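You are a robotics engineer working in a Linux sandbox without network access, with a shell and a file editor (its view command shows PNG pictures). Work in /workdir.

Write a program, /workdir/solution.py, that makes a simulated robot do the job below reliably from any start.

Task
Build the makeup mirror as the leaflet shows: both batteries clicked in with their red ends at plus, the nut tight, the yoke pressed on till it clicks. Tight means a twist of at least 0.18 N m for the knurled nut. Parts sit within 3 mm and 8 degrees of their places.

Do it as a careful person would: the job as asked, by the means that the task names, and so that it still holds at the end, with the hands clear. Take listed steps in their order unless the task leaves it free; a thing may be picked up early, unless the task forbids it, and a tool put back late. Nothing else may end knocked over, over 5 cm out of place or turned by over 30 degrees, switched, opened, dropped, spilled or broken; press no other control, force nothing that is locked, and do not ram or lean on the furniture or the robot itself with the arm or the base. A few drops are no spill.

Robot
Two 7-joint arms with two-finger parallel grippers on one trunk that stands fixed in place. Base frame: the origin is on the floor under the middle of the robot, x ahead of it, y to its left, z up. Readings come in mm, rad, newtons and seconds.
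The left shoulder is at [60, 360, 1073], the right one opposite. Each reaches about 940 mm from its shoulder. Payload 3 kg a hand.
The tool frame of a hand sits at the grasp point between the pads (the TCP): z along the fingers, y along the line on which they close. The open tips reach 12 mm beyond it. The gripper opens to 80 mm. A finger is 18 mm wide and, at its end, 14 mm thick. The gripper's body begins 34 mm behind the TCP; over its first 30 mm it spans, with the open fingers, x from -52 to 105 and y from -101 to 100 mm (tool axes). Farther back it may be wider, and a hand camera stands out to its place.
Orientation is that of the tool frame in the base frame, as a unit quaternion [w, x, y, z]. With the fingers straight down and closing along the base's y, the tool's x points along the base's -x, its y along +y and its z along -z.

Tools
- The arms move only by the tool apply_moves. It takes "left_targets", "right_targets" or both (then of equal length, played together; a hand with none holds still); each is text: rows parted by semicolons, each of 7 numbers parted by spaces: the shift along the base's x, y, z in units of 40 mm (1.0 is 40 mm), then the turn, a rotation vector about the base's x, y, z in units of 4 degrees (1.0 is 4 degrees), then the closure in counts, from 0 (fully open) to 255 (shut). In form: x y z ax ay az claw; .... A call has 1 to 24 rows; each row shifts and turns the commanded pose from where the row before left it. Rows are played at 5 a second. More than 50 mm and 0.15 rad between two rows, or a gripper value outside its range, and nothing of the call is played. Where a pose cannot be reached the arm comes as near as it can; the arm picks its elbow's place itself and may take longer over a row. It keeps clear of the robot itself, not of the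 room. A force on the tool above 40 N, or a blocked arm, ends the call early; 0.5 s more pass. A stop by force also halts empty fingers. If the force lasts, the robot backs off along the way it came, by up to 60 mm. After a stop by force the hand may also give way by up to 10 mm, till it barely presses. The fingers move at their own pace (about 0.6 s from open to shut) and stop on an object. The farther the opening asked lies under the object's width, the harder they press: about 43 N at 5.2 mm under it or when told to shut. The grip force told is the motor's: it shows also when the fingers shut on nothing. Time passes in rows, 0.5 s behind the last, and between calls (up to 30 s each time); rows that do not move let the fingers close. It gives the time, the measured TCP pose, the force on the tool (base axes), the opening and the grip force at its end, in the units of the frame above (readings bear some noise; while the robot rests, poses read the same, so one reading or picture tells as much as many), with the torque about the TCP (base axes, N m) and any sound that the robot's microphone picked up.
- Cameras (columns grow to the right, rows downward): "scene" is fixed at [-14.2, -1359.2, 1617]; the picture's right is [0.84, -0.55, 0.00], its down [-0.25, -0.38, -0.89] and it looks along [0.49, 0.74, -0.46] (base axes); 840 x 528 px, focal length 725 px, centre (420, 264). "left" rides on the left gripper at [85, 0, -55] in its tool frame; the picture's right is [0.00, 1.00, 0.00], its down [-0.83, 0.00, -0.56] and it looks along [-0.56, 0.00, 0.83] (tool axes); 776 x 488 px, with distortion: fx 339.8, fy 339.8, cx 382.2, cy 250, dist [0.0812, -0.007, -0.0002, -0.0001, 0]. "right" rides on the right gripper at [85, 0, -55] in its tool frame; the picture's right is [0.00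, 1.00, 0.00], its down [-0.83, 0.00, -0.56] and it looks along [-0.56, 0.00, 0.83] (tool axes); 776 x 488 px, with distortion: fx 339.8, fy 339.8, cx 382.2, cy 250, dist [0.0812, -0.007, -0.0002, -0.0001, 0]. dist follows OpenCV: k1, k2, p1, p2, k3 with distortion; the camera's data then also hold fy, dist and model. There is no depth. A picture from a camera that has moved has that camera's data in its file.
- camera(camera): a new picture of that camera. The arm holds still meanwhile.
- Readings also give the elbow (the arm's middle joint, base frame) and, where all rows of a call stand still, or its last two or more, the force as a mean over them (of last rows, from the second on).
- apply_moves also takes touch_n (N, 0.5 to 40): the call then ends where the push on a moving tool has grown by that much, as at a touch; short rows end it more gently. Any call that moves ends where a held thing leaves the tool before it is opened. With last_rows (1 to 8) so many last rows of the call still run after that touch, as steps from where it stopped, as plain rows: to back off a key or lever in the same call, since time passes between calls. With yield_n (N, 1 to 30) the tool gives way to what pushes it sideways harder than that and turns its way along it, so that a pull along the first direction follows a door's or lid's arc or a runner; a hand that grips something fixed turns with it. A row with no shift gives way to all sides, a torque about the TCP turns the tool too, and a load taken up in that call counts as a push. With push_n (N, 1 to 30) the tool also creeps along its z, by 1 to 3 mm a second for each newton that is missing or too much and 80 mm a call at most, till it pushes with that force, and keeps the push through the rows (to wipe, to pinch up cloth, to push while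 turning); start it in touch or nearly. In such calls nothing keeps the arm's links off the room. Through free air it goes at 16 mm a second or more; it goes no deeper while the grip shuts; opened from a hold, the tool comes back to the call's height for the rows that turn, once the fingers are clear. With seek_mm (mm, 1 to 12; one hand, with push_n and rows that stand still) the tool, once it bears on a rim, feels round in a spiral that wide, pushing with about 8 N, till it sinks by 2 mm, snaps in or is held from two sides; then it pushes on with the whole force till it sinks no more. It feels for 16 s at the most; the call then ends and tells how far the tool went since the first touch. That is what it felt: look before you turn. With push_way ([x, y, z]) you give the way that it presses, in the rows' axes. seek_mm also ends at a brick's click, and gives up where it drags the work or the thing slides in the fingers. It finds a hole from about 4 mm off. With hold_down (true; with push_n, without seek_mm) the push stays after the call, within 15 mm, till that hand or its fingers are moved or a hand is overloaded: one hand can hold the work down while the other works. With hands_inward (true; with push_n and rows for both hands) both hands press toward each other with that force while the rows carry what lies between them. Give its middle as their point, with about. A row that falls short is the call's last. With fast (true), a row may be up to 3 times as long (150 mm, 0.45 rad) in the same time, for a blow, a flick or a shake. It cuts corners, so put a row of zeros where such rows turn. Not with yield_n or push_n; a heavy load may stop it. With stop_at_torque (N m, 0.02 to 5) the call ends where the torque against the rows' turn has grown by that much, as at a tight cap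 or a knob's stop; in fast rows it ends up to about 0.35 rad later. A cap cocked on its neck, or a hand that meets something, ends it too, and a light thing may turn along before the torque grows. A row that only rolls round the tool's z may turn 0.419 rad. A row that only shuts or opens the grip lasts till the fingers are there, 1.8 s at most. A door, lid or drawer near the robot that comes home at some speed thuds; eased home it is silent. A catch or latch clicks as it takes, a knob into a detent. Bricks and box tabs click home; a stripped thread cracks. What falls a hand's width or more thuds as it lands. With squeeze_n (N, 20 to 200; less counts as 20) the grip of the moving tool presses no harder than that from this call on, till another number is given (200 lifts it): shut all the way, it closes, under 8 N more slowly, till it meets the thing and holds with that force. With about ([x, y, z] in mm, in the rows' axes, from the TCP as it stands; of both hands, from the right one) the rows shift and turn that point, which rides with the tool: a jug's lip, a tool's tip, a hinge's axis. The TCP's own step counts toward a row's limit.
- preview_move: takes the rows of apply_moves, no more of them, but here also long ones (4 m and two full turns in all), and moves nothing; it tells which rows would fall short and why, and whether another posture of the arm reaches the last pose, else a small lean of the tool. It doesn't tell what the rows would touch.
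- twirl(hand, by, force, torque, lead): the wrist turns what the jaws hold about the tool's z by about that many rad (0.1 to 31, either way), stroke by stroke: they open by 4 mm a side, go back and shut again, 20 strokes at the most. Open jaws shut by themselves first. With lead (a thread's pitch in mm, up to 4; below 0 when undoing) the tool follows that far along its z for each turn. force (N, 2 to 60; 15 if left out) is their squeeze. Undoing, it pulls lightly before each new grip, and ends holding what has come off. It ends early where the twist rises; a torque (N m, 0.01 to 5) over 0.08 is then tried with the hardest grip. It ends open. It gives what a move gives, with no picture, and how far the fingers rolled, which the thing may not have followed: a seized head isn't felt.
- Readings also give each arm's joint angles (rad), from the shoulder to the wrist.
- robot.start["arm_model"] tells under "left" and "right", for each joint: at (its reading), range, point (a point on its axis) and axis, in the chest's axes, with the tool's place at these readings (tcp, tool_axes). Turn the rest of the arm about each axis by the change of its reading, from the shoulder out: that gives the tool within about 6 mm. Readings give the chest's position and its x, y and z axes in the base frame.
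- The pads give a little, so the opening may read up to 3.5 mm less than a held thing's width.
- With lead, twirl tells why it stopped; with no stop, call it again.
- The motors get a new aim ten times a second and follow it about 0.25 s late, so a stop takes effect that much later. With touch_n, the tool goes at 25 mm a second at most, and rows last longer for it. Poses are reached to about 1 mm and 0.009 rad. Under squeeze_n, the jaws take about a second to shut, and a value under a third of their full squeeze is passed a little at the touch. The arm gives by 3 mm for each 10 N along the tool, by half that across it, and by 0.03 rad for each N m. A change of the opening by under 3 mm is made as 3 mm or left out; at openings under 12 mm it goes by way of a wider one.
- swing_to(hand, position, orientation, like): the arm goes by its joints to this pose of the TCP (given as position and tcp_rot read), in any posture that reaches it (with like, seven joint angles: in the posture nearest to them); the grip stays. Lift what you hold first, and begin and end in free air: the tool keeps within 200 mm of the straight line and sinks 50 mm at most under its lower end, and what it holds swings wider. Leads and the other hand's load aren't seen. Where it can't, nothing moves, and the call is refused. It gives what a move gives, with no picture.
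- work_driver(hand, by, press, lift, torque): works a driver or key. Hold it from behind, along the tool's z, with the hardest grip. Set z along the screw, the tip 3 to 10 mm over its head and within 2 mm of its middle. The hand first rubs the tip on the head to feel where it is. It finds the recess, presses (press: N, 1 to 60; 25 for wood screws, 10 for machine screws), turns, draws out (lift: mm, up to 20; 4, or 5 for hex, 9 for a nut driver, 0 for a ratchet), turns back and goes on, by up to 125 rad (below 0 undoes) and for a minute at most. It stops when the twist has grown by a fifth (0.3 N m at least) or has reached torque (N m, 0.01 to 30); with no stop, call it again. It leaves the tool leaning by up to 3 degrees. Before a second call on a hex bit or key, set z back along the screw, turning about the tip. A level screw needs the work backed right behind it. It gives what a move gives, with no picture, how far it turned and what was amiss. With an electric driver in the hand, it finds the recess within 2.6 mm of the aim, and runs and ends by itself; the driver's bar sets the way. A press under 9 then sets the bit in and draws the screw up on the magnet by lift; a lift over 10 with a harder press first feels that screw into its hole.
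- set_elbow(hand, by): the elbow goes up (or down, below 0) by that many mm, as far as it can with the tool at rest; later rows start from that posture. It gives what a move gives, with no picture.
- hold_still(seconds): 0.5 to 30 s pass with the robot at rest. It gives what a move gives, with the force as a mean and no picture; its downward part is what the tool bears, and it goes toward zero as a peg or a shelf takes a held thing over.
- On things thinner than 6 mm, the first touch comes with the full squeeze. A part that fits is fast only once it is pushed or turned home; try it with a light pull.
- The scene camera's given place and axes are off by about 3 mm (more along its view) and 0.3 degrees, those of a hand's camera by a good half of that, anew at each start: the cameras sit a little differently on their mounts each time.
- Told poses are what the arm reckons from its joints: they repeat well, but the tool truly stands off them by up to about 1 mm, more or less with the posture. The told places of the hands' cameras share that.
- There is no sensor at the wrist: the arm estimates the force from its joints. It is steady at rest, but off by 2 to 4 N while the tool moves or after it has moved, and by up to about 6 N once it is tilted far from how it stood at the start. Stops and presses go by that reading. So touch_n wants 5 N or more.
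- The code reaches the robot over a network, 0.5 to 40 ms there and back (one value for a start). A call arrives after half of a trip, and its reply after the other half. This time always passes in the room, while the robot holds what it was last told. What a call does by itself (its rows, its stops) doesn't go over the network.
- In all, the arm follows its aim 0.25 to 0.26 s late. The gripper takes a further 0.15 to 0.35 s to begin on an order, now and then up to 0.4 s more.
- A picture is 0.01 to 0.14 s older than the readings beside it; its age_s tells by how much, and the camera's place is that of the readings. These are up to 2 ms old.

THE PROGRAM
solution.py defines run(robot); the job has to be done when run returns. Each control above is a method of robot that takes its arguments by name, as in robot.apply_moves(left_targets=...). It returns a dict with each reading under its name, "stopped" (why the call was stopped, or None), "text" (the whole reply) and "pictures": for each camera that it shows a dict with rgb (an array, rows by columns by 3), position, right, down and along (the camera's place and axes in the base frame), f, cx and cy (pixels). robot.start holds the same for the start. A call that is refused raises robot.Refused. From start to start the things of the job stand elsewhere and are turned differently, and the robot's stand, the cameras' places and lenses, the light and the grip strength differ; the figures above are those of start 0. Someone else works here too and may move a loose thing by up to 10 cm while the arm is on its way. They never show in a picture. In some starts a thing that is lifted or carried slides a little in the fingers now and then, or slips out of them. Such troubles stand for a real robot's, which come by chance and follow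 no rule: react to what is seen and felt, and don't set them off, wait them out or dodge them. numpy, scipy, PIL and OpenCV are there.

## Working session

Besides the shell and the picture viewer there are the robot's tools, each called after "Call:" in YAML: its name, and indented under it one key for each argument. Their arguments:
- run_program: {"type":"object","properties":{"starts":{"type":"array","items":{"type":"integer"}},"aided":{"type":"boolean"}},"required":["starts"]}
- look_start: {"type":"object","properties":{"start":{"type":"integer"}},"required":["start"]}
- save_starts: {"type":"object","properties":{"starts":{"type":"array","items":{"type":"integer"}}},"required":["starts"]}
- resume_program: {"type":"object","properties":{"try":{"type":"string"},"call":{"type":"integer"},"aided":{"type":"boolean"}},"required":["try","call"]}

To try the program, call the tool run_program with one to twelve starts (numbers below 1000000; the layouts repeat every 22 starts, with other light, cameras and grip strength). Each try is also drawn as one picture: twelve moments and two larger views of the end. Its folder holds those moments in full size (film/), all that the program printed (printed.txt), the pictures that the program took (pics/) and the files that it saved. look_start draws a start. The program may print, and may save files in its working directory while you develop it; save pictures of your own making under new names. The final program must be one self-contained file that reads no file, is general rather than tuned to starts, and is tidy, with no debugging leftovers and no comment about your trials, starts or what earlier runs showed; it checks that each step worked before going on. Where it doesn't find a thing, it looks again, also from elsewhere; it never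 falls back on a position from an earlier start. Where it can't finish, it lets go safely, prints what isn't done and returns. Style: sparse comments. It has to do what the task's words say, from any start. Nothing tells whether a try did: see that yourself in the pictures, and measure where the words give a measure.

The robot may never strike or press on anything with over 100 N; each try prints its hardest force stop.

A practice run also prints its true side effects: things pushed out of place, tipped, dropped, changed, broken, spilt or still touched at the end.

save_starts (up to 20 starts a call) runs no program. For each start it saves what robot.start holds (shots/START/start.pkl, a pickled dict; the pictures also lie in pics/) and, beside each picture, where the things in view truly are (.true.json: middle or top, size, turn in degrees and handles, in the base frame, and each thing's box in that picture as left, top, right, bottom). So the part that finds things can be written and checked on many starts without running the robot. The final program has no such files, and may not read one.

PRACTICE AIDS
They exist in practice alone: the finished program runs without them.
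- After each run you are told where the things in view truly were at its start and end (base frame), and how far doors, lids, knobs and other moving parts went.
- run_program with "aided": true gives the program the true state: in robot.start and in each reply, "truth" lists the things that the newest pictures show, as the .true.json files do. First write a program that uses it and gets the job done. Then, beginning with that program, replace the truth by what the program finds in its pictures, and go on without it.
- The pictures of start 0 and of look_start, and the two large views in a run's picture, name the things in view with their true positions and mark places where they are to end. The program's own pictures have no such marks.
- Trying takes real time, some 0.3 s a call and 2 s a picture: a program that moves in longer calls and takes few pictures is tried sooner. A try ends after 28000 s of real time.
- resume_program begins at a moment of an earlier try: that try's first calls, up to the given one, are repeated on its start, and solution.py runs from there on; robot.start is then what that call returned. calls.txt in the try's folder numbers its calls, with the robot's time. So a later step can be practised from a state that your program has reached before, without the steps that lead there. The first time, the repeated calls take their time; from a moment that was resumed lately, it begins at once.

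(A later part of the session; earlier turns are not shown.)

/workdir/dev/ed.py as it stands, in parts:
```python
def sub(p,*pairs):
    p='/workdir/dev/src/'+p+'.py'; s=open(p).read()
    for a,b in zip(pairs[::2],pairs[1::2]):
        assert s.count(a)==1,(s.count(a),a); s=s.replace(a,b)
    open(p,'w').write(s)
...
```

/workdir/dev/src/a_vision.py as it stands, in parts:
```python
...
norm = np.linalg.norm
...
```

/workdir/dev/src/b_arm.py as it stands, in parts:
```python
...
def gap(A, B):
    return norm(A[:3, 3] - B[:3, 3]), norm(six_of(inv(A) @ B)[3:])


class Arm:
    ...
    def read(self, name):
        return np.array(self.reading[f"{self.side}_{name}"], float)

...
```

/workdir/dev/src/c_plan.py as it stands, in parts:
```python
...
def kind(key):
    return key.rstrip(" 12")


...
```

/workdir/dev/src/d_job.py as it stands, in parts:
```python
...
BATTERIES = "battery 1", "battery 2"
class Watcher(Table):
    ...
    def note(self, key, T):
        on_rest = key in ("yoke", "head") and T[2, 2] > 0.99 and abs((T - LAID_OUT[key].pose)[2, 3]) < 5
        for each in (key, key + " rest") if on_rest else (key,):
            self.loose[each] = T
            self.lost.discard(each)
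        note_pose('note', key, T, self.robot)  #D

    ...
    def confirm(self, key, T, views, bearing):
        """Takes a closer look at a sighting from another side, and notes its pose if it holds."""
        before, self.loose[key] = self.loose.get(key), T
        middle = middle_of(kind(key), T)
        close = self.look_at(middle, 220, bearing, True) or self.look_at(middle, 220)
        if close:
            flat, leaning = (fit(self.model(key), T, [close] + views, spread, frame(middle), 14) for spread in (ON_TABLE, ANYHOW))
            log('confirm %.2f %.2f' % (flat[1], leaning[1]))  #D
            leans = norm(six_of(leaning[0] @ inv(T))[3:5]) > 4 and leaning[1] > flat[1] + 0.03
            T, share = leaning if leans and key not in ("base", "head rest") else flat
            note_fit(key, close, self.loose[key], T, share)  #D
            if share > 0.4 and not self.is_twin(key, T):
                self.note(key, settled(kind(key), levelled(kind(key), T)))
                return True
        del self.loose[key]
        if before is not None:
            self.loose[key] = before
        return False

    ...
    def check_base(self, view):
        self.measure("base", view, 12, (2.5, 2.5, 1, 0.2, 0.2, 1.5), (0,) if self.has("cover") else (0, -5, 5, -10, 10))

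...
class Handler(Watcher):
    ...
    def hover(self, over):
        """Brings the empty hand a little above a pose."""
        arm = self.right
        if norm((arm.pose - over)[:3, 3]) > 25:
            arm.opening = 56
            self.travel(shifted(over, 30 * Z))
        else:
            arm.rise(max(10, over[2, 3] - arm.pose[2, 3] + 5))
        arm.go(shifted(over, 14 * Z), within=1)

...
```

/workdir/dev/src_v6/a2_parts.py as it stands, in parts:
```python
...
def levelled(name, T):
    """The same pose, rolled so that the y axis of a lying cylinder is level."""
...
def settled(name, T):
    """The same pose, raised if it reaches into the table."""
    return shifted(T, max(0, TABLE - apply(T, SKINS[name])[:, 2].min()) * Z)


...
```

```bash
cd /workdir; cat dev/src/c_plan.py
```

```text
# ---------------------------------------------------------------- grips and room to move

HAND = [Box((-20.5, 20.5), (-101, 101), (-60, -34)), Box((-28, 28), (-101, 101), (-105, -60)),
        Box((-52, -20), (-17, 17), (-82, -45)), Box((78, 112), (-18, 18), (-82, -50)),
        Box((20, 55), (-9, 9), (-100, -80)), Box((55, 85), (-9, 9), (-92, -70)), Box((-48, 48), (-48, 48), (-260, -105))]
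HAND_CORNERS = np.concatenate([grid_of(*box.limits) for box in HAND])
FAR = 32.0
NOTHING = np.zeros((0, 3))
Grip = collections.namedtuple("Grip", "cost pose width fits", defaults=[True])
Plan = collections.namedtuple("Plan", "cost grip")
Relay = collections.namedtuple("Relay", "cost grip place ways")


def distance_to(boxes, T, points):
    limits, points = np.array([box.limits for box in boxes]), T[:3, :3].T @ points.T - (T[:3, 3] @ T[:3, :3])[:, None]
    points = points[:, ((points > limits[..., :1].min(0) - FAR) & (points < limits[..., 1:].max(0) + FAR)).all(0)]
    beyond = np.maximum(limits[..., :1] - points, points - limits[..., 1:])
    return (norm(np.maximum(beyond, 0), axis=1) + np.minimum(beyond.max(1), 0)).min(initial=FAR)


def distance_to_limb(end, direction, length, radius, points):
    points = points[points[:, 2] > end[2] - 2 * radius - FAR]
    along = np.clip((end - points) @ direction, 0, length)
    return min(norm(points - end + along[:, None] * direction, axis=1).min(initial=math.inf), end[2] - TABLE) - radius


def stand(x, y, z, rotation=np.eye(3)):
    return frame((x, y, z), rotation)


def at_height(T, z):
    return stand(*T[:2, 3], z, T[:3, :3])


def grip_at(height, lean, ahead=0.0, yaw=0.0):
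    rotation = hand(yaw, lean)
    return frame(height * Z + ahead * rotation[:, 2], rotation)


def kind(key):
    return key.rstrip(" 12")


def laid_at(name, T, spot):
    """The pose with the turn of T in which a part lies on the table with its middle over a spot."""
    T = shifted(T, spot - middle_of(name, T))
    return shifted(T, (TABLE - apply(T, SKINS[name])[:, 2].min()) * Z)


@dataclass
class Part:
    """seat is the part's height in the base. grips are in the part's frame and hold for each of its turns; with those that
    fit, it can be put on. lays are its ways to lie on the table, each with the turns from which it settles into that.
    doubt is how far it may settle in the fingers."""
    seat: float
    grips: list
    turns: list
    lays: list
    doubt: tuple = (1.5, 0.5, 2.5, 1.5, 4, 1.5)


def first(option):
    return option[0]


WALL = 4.0
SAME = frame()
ANY_YAW = spins(Z, range(0, 360, 15))
HALF_TURN = spins(Z, (0, 180))
ROLLED = spins(X, range(-60, 61, 5))
SIDEWAYS = frame(rotation=ON_ITS_SIDE)
FLIPS = {name: stand(0, 0, height, turn(X, 180)) for name, height in (("cover", 0), ("column", 24.9), ("nut", 11.9), ("head", 0))}
POST_GRIPS = [stand(68.5 * s, 13 * t, -43, hand(90 * t, lean)) for s in SIDES for t in SIDES for lean in (35, 38, 45, 52)]
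BATTERY_GRIPS = [Grip(abs(lean) / 10 + 5 * (ahead < -8) + abs(aside), grip_at(0, lean, ahead, 90) @ stand(aside, 0, 0), 49.5)
                 for lean in range(-20, 41, 10) for ahead, aside in ((-8, 0), (-12, 0), (-9, -5), (-9, 5))]
BATTERY_GRIPS += [Grip(cost + abs(x) / 10 + lean / 10, stand(x, 0, height + math.sqrt(lean) / 2, hand(0, lean)), width, False)
                  for cost, height, width in ((4, 7, 13.6), (6, 11.5, 13.6), (12, 16.5, 10.5))
                  for x in (-19, -10, 0, 10, 19) for lean in (0, 15, 30)]
COVER_GRIPS = [Grip((lean - 42) / 3, shifted(grip_at(43.5, lean), 1.3 * X), 26.6) for lean in (42, 47)]
COVER_GRIPS += [Grip(3, grip_at(41, lean), 26.6, False) for lean in (0, 20)]
COVER_GRIPS += [Grip(8, FLIPS["cover"] @ stand(0, 62.5 * s, -2, hand(0, lean)), WALL, False) for s in SIDES for lean in (0, 42)]
YOKE_GRIPS = [Grip(0, grip_at(17, 0, yaw=yaw), 20.9) for yaw in (-19, 19)]
YOKE_GRIPS += [Grip(4, shifted(grip_at(81, lean, -11, 90), 68 * s * X), 16.4, False) for s in SIDES for lean in (-45, -55)]
YOKE_GRIPS += [Grip(6 + abs(lean) / 20, frame(yoke_arc(angle), turn(Y, -angle) @ turn(X, roll)) @ grip_at(0, lean, -5 - abs(lean) / 11, yaw), 7.8, False)
               for angle in (25, 45, 65) for roll in range(0, 360, 30) for lean in (-45, 0, 45) for yaw in (0, 180)]
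HEAD_GRIPS = [Grip(max(lean / 10, -lean / 6) + abs(around) / 15, frame(turn(Y, around) @ (47 * Z), hand(0, lean)), 16.0)
              for lean in range(-50, 51, 10) for around in (0, 20, 40, -20, -40) if lean * around >= 0]
HEAD_GRIPS += [Grip(8, frame(turn(Y, around) @ (47 * Z), hand(0, lean)), 16.0, False)
               for around in (-60, 60) for lean in (around / 2, around, around * 1.5)]
HEAD_GRIPS += [Grip(12, frame(rotation=turn(X, 90)) @ stand(x, 0, z, hand(yaw, lean)), 14.6, False)
               for x, z, yaw, lean in ((73.8, 7.8, 0, 45), (71, 7.5, 0, 22), (68.5, 5.5, 0, 0), (68.5, 5.5, 180, 0))]
HEAD_TURNS = HALF_TURN + [FLIPS["head"] @ spin for spin in HALF_TURN]
PARTS = {
    "base": Part(0, [Grip(lean / 10, grip_at(84, lean), 11.8) for lean in (0, 15, 30, 45)], ANY_YAW, [(SAME, ANY_YAW)]),
    "battery": Part(27, BATTERY_GRIPS, HALF_TURN, [(SAME, ROLLED)], (0.3, 0.3, 1.5, 2, 2, 2)),
    "cover": Part(16, COVER_GRIPS, ANY_YAW, [(lay, ANY_YAW) for lay in (SAME, SIDEWAYS, FLIPS["cover"])]),
    "column": Part(55, [Grip(lean / 10, grip_at(24 + lean / 15, lean), 21.1) for lean in (0, 15, 30)]
                   + [Grip(8, grip_at(16, lean, -8), 21.1) for lean in (-45, -55)] + [Grip(8, grip_at(13, -89, -4), 21.1, False)],
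                   ANY_YAW + [FLIPS["column"] @ spin for spin in ANY_YAW], [(SAME, ANY_YAW), (SIDEWAYS, ANY_YAW)]),
    "nut": Part(80, [Grip(abs(lean) / 10 + 4 * (lean < 0), grip_at(14 + abs(lean) / 15, lean), 31.0) for lean in (0, 15, 30, -27)]
                + [Grip(8, grip_at(7, lean, -10), 31.0) for lean in (-45, -55)] + [Grip(8, grip_at(6, -90, -4), 31.0, False)],
                ANY_YAW + [FLIPS["nut"] @ spin for spin in ANY_YAW],
                [(SAME, ANY_YAW), (SIDEWAYS, [tip @ spin for tip in spins(Y, (0, -12, 12)) for spin in ANY_YAW]), (FLIPS["nut"], ANY_YAW)]),
    "yoke": Part(94, YOKE_GRIPS, HALF_TURN, [(SAME, HALF_TURN), (frame(rotation=turn(X, 91.4)), HALF_TURN)], (1.5, 0.5, 2.5, 2, 4, 3)),
    "head": Part(179, HEAD_GRIPS, HEAD_TURNS, [(lay, HEAD_TURNS) for lay in spins(Y, (0, 45)) + spins(X, [90])]),
}


def hold_of(name, grip):
    """The part's pose in the hand. The column and the head are alike either way up: their top is toward the hand."""
    hold = inv(grip)
    return hold @ FLIPS[name] if name in ("column", "head") and hold[2, 2] > 0 else hold


class Table:
    """What is known to lie where, and what the hands can do there."""

    def __init__(self):
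        self.loose, self.lost, self.fitted, self.mishaps, self.wall, self.views = {}, set(), [], [], 480.0, []

    @property
    def base(self):
        return self.loose["base"]

    def has(self, name):
        return any(name == fitted for fitted, _ in self.fitted)

    def skin(self, key):
        things = [(kind(key), SAME)] + self.fitted * (key == "base")
        return np.concatenate([apply(self.loose[key] @ T, SKINS[name]) for name, T in things])

    def obstacles(self, *without):
        return np.concatenate([self.skin(key) for key in self.loose if key not in without] + [np.zeros((1, 3))])

    def room(self, arm, T, width, points, gripped=NOTHING):
        """The least gap between the arm and the points, the table or the wall; only the fingers may touch gripped."""
        wrist, forearm, pin, _, _ = arm.posture(T)
        corners, tips = apply(T, HAND_CORNERS), apply(T, mirrored((9, width / 2 + 14, 12)))
        return min(distance_to(HAND, T, points), distance_to(HAND, T, gripped), distance_to(fingers(width), T, points),
                   distance_to_limb(wrist, forearm, 250, 70, points), distance_to_limb(wrist + 70 * pin, forearm, 120, 60, points),
                   corners[:, 2].min() - TABLE, 4 * (tips[:, 2].min() - TABLE), self.wall - corners[:, 1].max(), self.wall - wrist[1] - 130)

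    def effort(self, arm, T, width, points, gripped=NOTHING, grace=0):
        """The cost of coming down to a pose; infinite where it is out of reach or in the way of something."""
        if T[2, 2] > -0.45:
            return math.inf
        slack = min(arm.slack(T), arm.slack(lifted(T, 70)))
        room = math.inf if slack >= -2 * grace else -math.inf
        for up in (0, 12, 30, 55):
            if room >= -grace:
                room = min(room, self.room(arm, lifted(T, up), width, points, gripped))
        if room < -grace:
            return math.inf
        _, _, _, bend, roll = arm.posture(T)
        distrust = sum(6 * math.exp(-sum(gap(T, mishap)) / 20) for mishap in self.mishaps)
        return (4 * math.exp(-slack / 15) + 8 * math.exp(-room / 4) + max(0, 30 - bend) / 10
                + abs(roll - arm.posture(arm.pose).roll) / 400 + distrust)

    def widest(self, arm, poses, width, points):
        """The widest opening round a part's width for which the fingers have room at the poses."""
        openings = [min(OPEN, width + extra) for extra in (OPEN, 28, 17, 9)]
        return next((opening for opening in openings if all(self.room(arm, T, opening, points) > 3 for T in poses)), openings[-1])

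    def grips_on(self, arm, key, T, fitting=False):
        """The grips that a hand can take on a part that lies at T, with all their costs."""
        name, points = kind(key), self.obstacles(key)
        gripped = apply(T, SKINS[name])
        for grip in PARTS[name].grips:
            turned = []
            for spin in PARTS[name].turns if grip.fits or not fitting else ():
                pose = T @ spin @ grip.pose
                if pose[2, 2] < -0.5 and abs(pose[2, 1]) < (0.4 if grip.fits and name != "head" else 0.75):
                    cost = grip.cost + 20 * abs(pose[2, 1]) + self.effort(arm, pose, grip.width + 9, points, gripped)
                    turned.append(grip._replace(cost=cost, pose=spin @ grip.pose))
            yield from (each for each in sorted(turned, key=first)[:5] if each.cost < math.inf)

    def placings(self, arm, hold, width, targets, points, grace=0):
        """(cost, target) for the targets at which a part that is held so can be let go, the easiest first."""
        options = [(self.effort(arm, target @ inv(hold), width + 8, points, grace=grace), target) for target in targets]
        return sorted((option for option in options if option[0] < math.inf), key=first)

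    def plan_move(self, arm, key, T, grips, targets):
        """The easiest of the grips on a part at T that also serves to put it at one of the targets."""
        points, queue = self.obstacles(key), [(grip.cost + 4, grip, None) for grip in grips]
        while queue:
            queue.sort(key=first)
            cost, grip, goal = queue.pop(0)
            if goal is None:
                hold = hold_of(kind(key), grip.pose)
                queue += [(grip.cost + more, grip, target @ inv(hold)) for more, target in self.placings(arm, hold, grip.width, targets, points)[:2]]
            elif arm.reaches(T @ grip.pose, goal):
                log('plan', arm.side, key, '%.1f' % cost, 'w', grip.width, *['yaw %.0f tilt %.0f' % (tilt_and_yaw(H)[1], np.degrees(norm(tilt_and_yaw(H)[0]))) for H in (T @ grip.pose, goal)])  #D
                return Plan(cost, grip)
        return Plan(math.inf, None)

    def handy(self, T, points, spare):
        """Whether the right hand can do all the work on a base that stands there."""
        arm, radial = self.right, heading(T[:3, 3] - self.right.shoulder)
        poses = [stand(*T[:2, 3], TABLE + height, hand(radial)) for height in (90, 270)]
        if not self.has("cover"):
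            poses += [T @ stand(0, side * SLOT, height) @ grip_at(0, 10, -8, 90 * side) for side in SIDES for height in (38, 90)]
        if min(map(arm.slack, poses)) < spare:
            return False
        poses += [stand(*T[:2, 3], TABLE + 94, hand(radial + yaw)) for yaw in range(-100, 201, 30)]
        return all(self.room(arm, pose, 60, points) > spare for pose in poses)

    def shoves(self, arm, key):
        """(cost, hand pose, shift) for the pushes with shut fingers that take a thing along a free way."""
        skin, points, middle = self.skin(key), self.obstacles(key), middle_of(kind(key), self.loose[key])
        nearby, radius = cKDTree(points), norm((skin - middle)[:, :2], axis=1).max()
        for way in ring(1, 0, 18):
            lane = skin[(abs((skin - middle) @ np.cross(Z, way)) < 9) & (skin[:, 2] < skin[:, 2].min() + 45)]
            touching = [(nearby.query(skin + far * way + 5 * Z, distance_upper_bound=4)[0] < 4).sum() for far in range(0, 121, 10)]
            for far in (40, 80, 120) if len(lane) else ():
                goal = middle + far * way
                if max(touching[:far // 10 + 1]) > touching[0] + 8 or not self.is_bare(goal, radius + 25):
                    break
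                back, shift, options = lane[np.argmin(lane @ way)], (far + 10) * way, []
                start = middle + ((back - middle) @ way - 22) * way
                for yaw, lean in itertools.product(range(0, 360, 30), (0, 22, 45)):
                    pose = stand(*start[:2], max(back[2] + 6, TABLE + 17), hand(heading(way) + yaw, lean))
                    cost = self.effort(arm, pose, 0, np.r_[points, skin]) + lean / 10 + 3 * bool(yaw % 90)
                    for k in (1, 0.5):
                        cost += cost < math.inf and self.effort(arm, shifted(pose, k * shift), 0, points)
                    options.append((cost, pose, shift))
                if min(options, key=first)[0] < math.inf and norm((goal - self.right.shoulder)[:2]) < 770:
                    yield min(options, key=first)

    def plan_shove(self, arm, key):
        """The push, of a part or of the base beside it, that leaves most room for gripping the part: the thing, a pose and a shift."""
        plans = []
        for pushed in (key, "base"):
            before = self.loose[pushed]
            for cost, pose, shift in list(self.shoves(arm, pushed)):
                self.loose[pushed] = shifted(before, shift - 10 * unit(shift))
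                if pushed != key and not self.handy(self.base, self.obstacles("base"), 3):
                    continue
                room = cKDTree(self.obstacles(key)[:, :2]).query(self.skin(key)[:, :2])[0].min()
                apart = cKDTree(self.skin("base")[:, :2]).query(self.skin(key)[:, :2])[0].min()
                grips = self.grips_on(self.right, key, self.loose[key])
                plans.append((cost / 2 + 5 * (pushed != key) + min([grip.cost for grip in grips] + [50]) - (min(room, 60) + min(apart, 120)) / 6, pushed, pose, shift))
            self.loose[pushed] = before
        log('shoves', [(round(p[0]), p[1], f1(p[3][:2])) for p in sorted(plans, key=first)[:4]])  #D
        return next((plan[1:] for plan in sorted(plans, key=first)[:8] if arm.reaches(plan[2], shifted(*plan[2:]))), None)

    def gauge(self, arm, load):
        """A function that tells the clearance of the hand, and of the held part's skin if there is one, at a pose."""
        points, width = self.obstacles(), OPEN if load is None else arm.width
        nearby = cKDTree(points)

        def clearance(T):
            room = self.room(arm, T, width, points)
            if load is None:
                return room
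            carried = apply(T, load)
            return min(room, nearby.query(carried, distance_upper_bound=2 * FAR)[0].min() / 1.6, carried[:, 2].min() - TABLE)

        return clearance

    def plan_way(self, arm, goal, load=None, onward=()):
        """Poses that lead to the goal over what is in the way, and leave the arm fit for the onward poses.

        A load goes no higher than it must, and not toward the table's edge."""
        start, clearance, ways = arm.pose, self.gauge(arm, load), []

        def clear_height(T):
            lowest = max(T[2, 3], TABLE + 165) if load is None or "base" in self.lost else TABLE + 35
            heights, rooms = lowest + np.arange(0, 330, 15), []
            while len(rooms) < len(heights) and max(rooms, default=0) <= 16:
                T = at_height(T, heights[len(rooms)])
                rooms.append(min(clearance(T), arm.slack(T) + 25))
            return heights[np.argmax(rooms)]

        def drawn_in(T, by, upright):
            x, y, z = T[:3, 3] + by * unit((arm.shoulder - T[:3, 3]) * (1, 1, 0))
            return stand(x if load is None else max(x, min(T[0, 3], 590)), y, z, hand(tilt_and_yaw(T)[1]) if upright else T[:3, :3])

        for other_way, upright, inward in itertools.product((False, True), (False, True), (0, 70, 140)):
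            near, far = drawn_in(start, inward, upright), drawn_in(goal, inward, upright)
            track = arm.route(near, far, 30, other_way)
            track = [start] + (arm.route(start, near, 30) + track + arm.route(far, goal, 30) if inward or upright else track)
            heights, index = np.array([clear_height(T) for T in track]), np.arange(len(track))
            heights[[0, -1]] = np.maximum(heights[[0, -1]], (start[2, 3], goal[2, 3]))
            heights = (heights - 30 * np.maximum(abs(index - index[:, None]) - 1, 0)).max(1)
            track = [at_height(T, height) for T, height in zip(track, heights)]
            up, down = (arm.route(a, b) if gap(a, b)[0] > 0.01 else [] for a, b in ((start, track[0]), (track[-1], goal)))
            poses = up + track[1:] + down
            least, misses = min(map(clearance, track)), arm.misses(poses)
            if least > 0 and 0 not in misses:
                ways.append((min(least - 12, 0) - 5 * len(misses) - 20 * (not arm.reaches(*onward, by=poses)), poses))
                if ways[-1][0] == 0:
                    log('way', other_way, upright, inward, round(least), heights[::2].round())  #D
                    return poses
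        if not ways:
            raise Trouble("there is no free way")
        log('way poor', [round(way[0]) for way in ways])  #D
        return max(ways, key=first)[1]

    def is_bare(self, spot, radius, nearby=None):
        """Whether a round spot is on the table, with none of the nearby points on it."""
        if nearby and nearby.query(spot[:2])[0] < radius:
            return False
        edge = ring(radius, TABLE, 16) + (*spot[:2], 0)
        return all(any(view.sample("no wood", point[None]) < 0.5 for view in self.views if view.sees(point[None])[0])
                   for point in edge[edge[:, 0] < 600])

    def places(self, key, T, near, openness=0.5):
        """(pose, ways to let go) for laying a part from T on bare table, the nearest and most open spots first; upright stays upright."""
        name, taken, nearby = kind(key), [], cKDTree(self.obstacles(key)[:, :2])
        radius = max(30, norm(SKINS[name] - SKINS[name].mean(0), axis=1).max()) + 20
        spots = grid_of(range(500, 821, 15), range(-520, 300, 15), 0)
        rooms = np.minimum(nearby.query(spots[:, :2])[0], radius + 80)
        for spot in spots[np.argsort(norm((spots - near)[:, :2], axis=1) - openness * rooms)]:
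            in_reach = norm((spot - self.right.shoulder)[:2]) < (830 if name == "cover" else 760)
            if "base" in self.lost and norm((spot - self.base[:3, 3])[:2]) < 170 + radius:
                continue
            if in_reach and all(norm(spot - old) > 45 for old in taken) and self.is_bare(spot, radius, nearby):
                taken.append(spot)
                for lay, turns in PARTS[name].lays[:1 if T[2, 2] > 0.95 else None]:
                    for spin in spins(Z, (0,) if turns is ANY_YAW and abs(lay[2, 2]) > 0.99 else range(0, 360, 45)):
                        yield laid_at(name, spin @ lay, spot), [laid_at(name, spin @ lay @ each, spot) for each in turns]

    def find_wall(self):
        """The wall on the left runs along the table's edge."""
        view, ys = self.views[0], np.arange(380, 700, 5)
        wood = [y for y in ys if view.sample("wood", grid_of(range(620, 800, 15), y, TABLE)) > 0.5]
        self.wall = max(wood, default=440) + 20.0
        log('wall', self.wall)  #D
```

```bash
cd /workdir; cat dev/src/a2_parts.py; dev/lg 053_start80 '===== the first battery' 170 | grep -E "TROUBLE|shove|note|relay" 
```

```text
# ---------------------------------------------------------------- finding the parts

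def on_table(height, rotation=np.eye(3)):
    return frame((0, 0, TABLE + height), rotation)


def upright_ring(radius, y, angles):
    return [(radius * math.sin(a), y, radius * math.cos(a)) for a in np.radians(angles)]


@dataclass
class Stance:
    """A way for a thing to lie: the (colour, points) that show it, its pose at the origin, and the yaws and
    heights to try."""
    colours: list
    pose: np.ndarray
    yaws: range = range(1)
    lifts: tuple = (0,)


SHEET = frame((0, 0, 0), turn(X, -30))
LEAFLET = [Box((-211, 211), (0, 2), (0, 305))]
SOLIDS = {"leaflet": LEAFLET, "base": BASE, "head": HEAD, "yoke": YOKE, "cover": COVER, "battery": BATTERY, "nut": NUT,
          "column": COLUMN, "battery rest": [Box((-45, 45), (-40, 40), (-15, -7))],
          "yoke rest": [Box((-40, 40), (-40, 40), (-12, 0)), post(4, 0, 15)],
          "head rest": [Box((-85, 85), (-40, 40), (-73, -61))] + [Box((60 * s, 77 * s), (-9, 9), (-61, 5.5)) for s in SIDES]}
BATTERY_COLOURS = [("blue", grid_of(range(-20, 8, 6), 0, 0)), ("red", grid_of((15, 19, 22), 0, 0)),
                   ("no blue", grid_of((-18, -6, 6), (-12, 12), 0))]
YOKE_COLOURS = [("copper", [yoke_arc(a) for a in range(-75, 76, 10)]), ("copper", ring(6, 18, 6)),
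                ("copper", mirrored((74.5, 0, 90), (68, 7, 90), (62, 7, 90)))]
COVER_COLOURS = [("white", np.r_[ring(60, 24, 16), ring(35, 24, 8)]), ("no white", ring(80, 14, 16)),
                 ("no copper", ring(66, 20, 16)), ("white", ring(30, 24, 16))]
NUT_COLOURS = [("brass", ring(11, 12)), ("no brass", ring(22, 10))]
COLUMN_COLOURS = [("copper", np.r_[ring(8.8, 24, 8), ring(4, 6, 4)]), ("no copper", ring(19, 20))]
LAID_OUT = {
    "leaflet": Stance([("white", grid_of(range(-200, 201, 50), 0, (8, 40))), ("white", grid_of((-204, 204), 0, (8, 40))),
                       ("wood", grid_of(range(-200, 201, 25), -9, -5)), ("no white", grid_of((-220, 220), -2, (-3, 3)))],
                      on_table(0) @ SHEET, range(-135, -44, 2)),
    "base": Stance([("copper", ring(61.5, 16, 16)), ("white", ring(53, 16, 16)), ("no white", ring(70, 16))], on_table(0)),
    "head": Stance([("copper", upright_ring(58, 0, range(-70, 71, 14))), ("white", upright_ring(49, 8, range(0, 360, 20))),
                    ("no white", upright_ring(38, 8, range(0, 360, 30))), ("no wood", mirrored((66, 0, 7)))],
                   on_table(73), range(0, 360, 5)),
    "yoke": Stance(YOKE_COLOURS + [("no copper", mirrored((18, 14, 16), (35, 14, 24), (48, 14, 34)))], on_table(12), range(0, 180, 3)),
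    "cover": Stance(COVER_COLOURS, on_table(0)),
    "battery": Stance(BATTERY_COLOURS, on_table(15), range(0, 360, 10)),
    "nut": Stance(NUT_COLOURS + [("no white", ring(26, 10))], on_table(0)),
    "column": Stance(COLUMN_COLOURS + [("dark", ring(2, 24, 4)), ("no white", ring(26, 12))], on_table(0)),
}
ON_ITS_SIDE = turn(Y, 90)
FALLEN = {
    "base": [LAID_OUT["base"]],
    "head": [Stance(LAID_OUT["head"].colours, on_table(73), range(0, 360, 5), (0, 106)),
             Stance([("copper", upright_ring(56, 5, range(0, 360, 20))), ("white", upright_ring(49, 8, range(0, 360, 20))),
                     ("no white", upright_ring(38, 8, range(0, 360, 30))), ("brass", mirrored((64, 0, 3), (68, 0, -3)))],
                    on_table(8.2, turn(X, 90)), range(0, 180, 4), (0, 12))],
    "yoke": [Stance(LAID_OUT["yoke"].colours, on_table(0), range(0, 180, 3), (0, 12, 94)),
             Stance(YOKE_COLOURS + [("no copper", mirrored((18, 0, 32), (35, 0, 42), (25, 0, 2), (48, 0, 14), (45, 0, 75)))],
                    on_table(10.4, turn(X, 91)), range(0, 360, 3), (0, 12))],
    "cover": [Stance(COVER_COLOURS, on_table(0), lifts=(0, 12, 16)), Stance(COVER_COLOURS, on_table(38.8, turn(X, 180)), lifts=(0, 12))],
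    "battery": [Stance(BATTERY_COLOURS, on_table(7), range(0, 360, 10), (0, 8, 16, 24))],
    "nut": [Stance(NUT_COLOURS, on_table(0), lifts=(0, 12, 40, 80, 90)),
            Stance([("brass", grid_of(0, (-11, -5, 5, 11), (3, 9))), ("no brass", grid_of(0, (-9, 0, 9), (-14, 26)))],
                   on_table(15.5, ON_ITS_SIDE), range(0, 180, 10))],
    "column": [Stance(COLUMN_COLOURS + [("no copper", ring(2, 24, 4))], on_table(0), lifts=(0, 12, 40, 55)),
               Stance([("copper", grid_of(-6, (-6, 0, 6), (3, 12, 21))), ("no copper", grid_of(0, (-17, 17), (3, 12, 21))),
                       ("no copper", grid_of(0, (-7, 0, 7), (-12, 37)))], on_table(10.8, ON_ITS_SIDE), range(0, 180, 10), (0, 12, 40))],
    "head rest": [Stance([("no wood", mirrored((78, 33, -61), (40, 33, -61), (0, 33, -61), (30, 0, -61))),
                          ("wood", mirrored((95, 25, -73), (60, 50, -73), (0, 50, -73)))], on_table(73), range(0, 180, 3))],
}
TILTED = {
    "head": [("copper", upright_ring(56, 4, range(0, 360, 20))), ("white", upright_ring(49, 8, range(0, 360, 20))),
             ("brass", mirrored((65, 0, 0)))],
    "yoke": [("copper", [yoke_arc(a) for a in range(-75, 76, 10)] + mirrored((68, 0, 75), (68, 0, 87), (4, 0, 4), (4, 0, 17)))],
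    "cover": [("white", np.r_[ring(62, 22), ring(62, 4), ring(35, 23, 6), ring(10, 37, 6)])],
    "battery": BATTERY_COLOURS[:2],
    "nut": [("brass", np.r_[ring(14, 2), ring(14, 10)])],
    "column": [("copper", np.r_[ring(9, 2), ring(9, 23)])],
}
SKINS = {name: np.concatenate([solid.skin(14 if name == "leaflet" else 6) for solid in solids if solid.solid])
         for name, solids in SOLIDS.items()}
ON_TABLE = np.array([4, 4, 0.8, 0.2, 0.2, 4])
ANYHOW = np.array([5, 5, 6, 8, 8, 8])
ROUND = ("cover", "column", "nut")
WHOLE_TABLE = (400, 1130), (-720, 480)


def upright_pivot(T):
    return frame(T[:3, 3])


def middle_of(name, T):
    return apply(T, SKINS[name].mean(0))


def levelled(name, T):
    """The same pose, rolled so that the y axis of a lying cylinder is level."""
    if name != "battery" and (name not in ROUND or abs(T[2, 2]) > 0.999):
        return T
    axis = T[:3, 0 if name == "battery" else 2]
    side = unit(np.cross(Z, axis))
    columns = [axis, side, np.cross(axis, side)] if name == "battery" else [np.cross(side, axis), side, axis]
    return frame(T[:3, 3], np.column_stack(columns))


def settled(name, T):
    """The same pose, raised if it reaches into the table."""
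    return shifted(T, max(0, TABLE - apply(T, SKINS[name])[:, 2].min()) * Z)


def sightings(name, stances, views, area=WHOLE_TABLE, known=None):
    """The poses in which a thing seems to lie in an area, the likeliest first; also those in which it leans on known points."""
    found = []
    for stance, lift in [(stance, lift) for stance in stances for lift in stance.lifts]:
        for score, T in detect(stance.colours, shifted(stance.pose, lift * Z), stance.yaws, views, area, 3):
            if score > 0.6:
                near = sorted(views, key=lambda view: norm(view.eye - T[:3, 3]))[:4]
                T, share = fit(SOLIDS[name], T, near, ON_TABLE, upright_pivot(T))
                found.append((score ** 2 * share, T))
    for score, T in detect_tilted(TILTED[name], views, area, known) if known and name in TILTED else ():
        T, share = fit(SOLIDS[name], T, views, ANYHOW, frame(middle_of(name, T)), 10)
        skin = apply(T, SKINS[name])
        if skin[:, 2].min() > TABLE - 4:
            found.append((score ** 2 * share * (0.8 if known.query(skin)[0].min() < 7 else 0.6), T))
    found.sort(key=lambda pair: -pair[0])
    log('sightings', name, ' '.join('%.2f %s z%.2f' % (m, f1(T[:3, 3]), T[2, 2]) for m, T in found[:4]))  #D
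    poses = [T for merit, T in found if merit > 0.13]
    spots = np.array([middle_of(name, T)[:2] for T in poses])
    return [T for i, T in enumerate(poses) if (norm(spots[:i] - spots[i], axis=1) > 13).all()]
[78] TROUBLE the second battery the battery is not on its clips
[94] note battery 2 (778.2 -247.6 768.2) 156.0 err (0.2 0.4 -2.8) yaw 0.0
[94] shoves []
[96] shoves []
[96] TROUBLE the second battery the battery could not be gripped where it was
[112] note battery 2 (777.9 -247.6 768.6) 157.3 err (-0.1 0.4 -2.4) yaw 1.3
[128] relay right 1 36 (725.0 -161.6 746.9)
[137] TROUBLE the second battery the grip on the battery failed
[153] note battery 2 (780.4 -256.5 761.4) 139.8 err (0.4 0.5 -1.6) yaw -0.2
[169] relay right 1 34 (723.9 -161.1 746.9)
[178] TROUBLE the second battery the grip on the battery failed
[195] note battery 2 (782.3 -254.5 760.9) 139.3 err (0.3 -0.5 -2.1) yaw 0.3
[211] relay right 1 40 (725.0 -161.6 746.9)
[220] TROUBLE the second battery the grip on the battery failed
[236] note battery 2 (783.3 -255.9 761.6) 137.4 err (0.3 -0.9 -1.4) yaw 0.4
[236] shoves [(21, 'base', '(-38.3 32.1)')]
[238] shove base (837.5 -323.6 760.3) (-38.3 32.1 0.0)
[247] TROUBLE the second battery the battery could not be gripped where it was
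[263] note base (748.2 -243.8 740.2) -5.2 err (0.0 0.2 0.7) yaw -0.2
[278] note battery 2 (762.1 -241.6 761.5) 131.5 err (0.1 -0.6 -1.5) yaw -0.5
[278] shoves [(56, 'base', '(25.0 -43.3)')]
[280] shove base (703.8 -169.1 761.0) (25.0 -43.3 0.0)
[289] TROUBLE the second battery the battery could not be gripped where it was
[306] note base (764.6 -270.9 740.1) -3.6 err (-0.5 0.0 0.6) yaw 0.4
[321] note battery 2 (776.8 -264.4 760.7) 134.4 err (0.8 -0.4 -2.3) yaw -0.6
[321] shoves []
[323] shoves []
[323] TROUBLE the second battery the battery could not be gripped where it was
[339] note battery 2 (776.4 -264.8 760.8) 134.4 err (0.4 -0.8 -2.2) yaw -0.6
[339] shoves []
[341] shoves []
[341] TROUBLE the second battery the battery could not be gripped where it was
[357] note battery 2 (776.6 -264.6 760.9) 134.4 err (0.6 -0.6 -2.1) yaw -0.6
[357] shoves []
[359] shoves []
[359] TROUBLE the second battery the battery could not be gripped where it was
```

```bash
cd /workdir; python3 - <<'E'
exec(open('dev/ed.py').read())
sub('d_job','''        if norm((arm.pose - over)[:3, 3]) > 25:
            arm.opening = 56''','''        if max(gap(arm.pose, over)) > 25:
            arm.opening = 56''',
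'''                self.note(key, settled(kind(key), levelled(kind(key), T)))
                return True''','''                self.note(key, settled(kind(key), levelled(kind(key), T)))
                if key in BATTERIES and norm((T - self.base)[:2, 3]) < 100:
                    self.check_base(close)
                return True''')
E
grep -n "def gap" -A2 dev/src/b_arm.py; grep -h "hover\|click" runs/044_start69/log.txt | head; dev/lg 044_start74 '===== reading the blade' 130 | grep "mv r" | sed -n 8,26p
```

```text
38:def gap(A, B):
39-    return norm(A[:3, 3] - B[:3, 3]), norm(six_of(inv(A) @ B)[3:])
40-
[43] click True height 0.3
[80] click False height 1.0
[256] click True height 1.1
[329] click False height 0.9
[527] click True height 0.9
[367]   mv r t562 1 (706.7 -260.5 891.1) y127 e (-0.3 -0.2 0.3) 0.2 F (0.9 0.9 1.6) Tz 0.08 w21.0  
[368]   mv r t563 1 (707.0 -260.4 876.9) y127 e (-0.0 -0.1 0.1) 0.2 F (0.9 -0.5 3.1) Tz -0.05 w21.0 touch_n=10 
[369]   mv r t564 1 (706.9 -260.3 868.3) y127 e (-0.1 -0.0 -0.5) 0.3 F (1.6 0.4 0.4) Tz 0.13 w21.0 touch_n=10 
[370]   mv r t566 11 (707.7 -259.8 851.2) y127 e (0.8 0.5 9.4) 0.2 F (1.3 0.2 2.4) Tz -0.09 w21.0 touch_n=8 ['stopped in row 9: to
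[371]   mv r t568 2 (707.7 -259.8 851.3) y127 e (0.0 0.0 0.1) 0.0 F (0.8 -0.1 2.1) Tz -0.08 w39.0  
[372]   mv r t569 1 (706.5 -259.8 870.6) y127 e (-1.2 0.0 -0.5) 0.1 F (2.2 1.4 -0.6) Tz 0.10 w39.0  
[373]   mv r t570 4 (707.6 -261.1 877.3) y117 e (0.5 -0.6 0.2) 0.3 F (1.4 1.4 -1.0) Tz -0.21 w39.0  
[374]   mv r t572 2 (707.6 -261.1 877.4) y117 e (0.0 0.0 0.1) 0.0 F (1.4 1.5 -0.8) Tz -0.21 w0.0  
[375]   mv r t574 9 (707.9 -260.6 868.9) y117 e (0.3 0.5 5.5) 0.0 F (0.5 0.6 2.4) Tz -0.04 w0.0 touch_n=6 ['stopped in row 7: touc
[376]   mv r t578 21 (708.3 -260.9 868.8) y117 e (0.4 -0.3 21.9) 0.0 F (0.2 0.9 4.9) Tz -0.09 w0.0 touch_n=24 ['stopped in row 13:
[377]   mv r t582 21 (708.6 -261.4 867.6) y117 e (0.3 -0.5 20.8) 0.0 F (1.1 1.0 6.1) Tz 0.03 w0.0 touch_n=32 ['heard: snap', 'stop
[378]   mv r t582 1 (708.0 -261.6 881.0) y117 e (-0.6 -0.2 -1.6) 0.0 F (1.8 1.0 -0.6) Tz -0.04 w0.0  
[379]   mv r t584 6 (707.6 -261.2 952.5) y117 e (-0.4 0.4 1.5) 0.2 F (0.9 0.1 -0.7) Tz -0.05 w0.0  
[380]   mv r t586 2 (707.8 -261.3 951.9) y117 e (0.2 -0.1 -0.6) 0.2 F (1.1 0.7 -0.1) Tz 0.00 w79.8  
[386]   mv r t591 12 (835.1 -478.6 929.2) y58 e (-0.4 -0.6 0.1) 0.2 F (0.3 2.0 0.2) Tz 0.04 w79.8  
[388]   mv r t593 5 (837.9 -477.1 881.5) y57 e (0.3 0.7 0.4) 0.4 F (1.2 0.5 2.3) Tz 0.10 w79.8  
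[390]   mv r t595 2 (837.8 -476.9 881.3) y57 e (-0.1 0.2 -0.2) 0.0 F (1.2 0.5 1.9) Tz 0.10 w43.8  
[391]   mv r t597 7 (837.9 -478.0 858.7) y57 e (0.3 -0.1 -0.4) 0.1 F (1.7 1.6 1.9) Tz 0.07 w43.8 touch_n=10 
[392]   mv r t598 2 (837.8 -478.1 858.9) y57 e (-0.1 -0.1 0.2) 0.0 F (1.6 1.6 1.9) Tz 0.05 w16.0  
```

```bash
cd /workdir; dev/mk x1
```

```text
2058 lines
```

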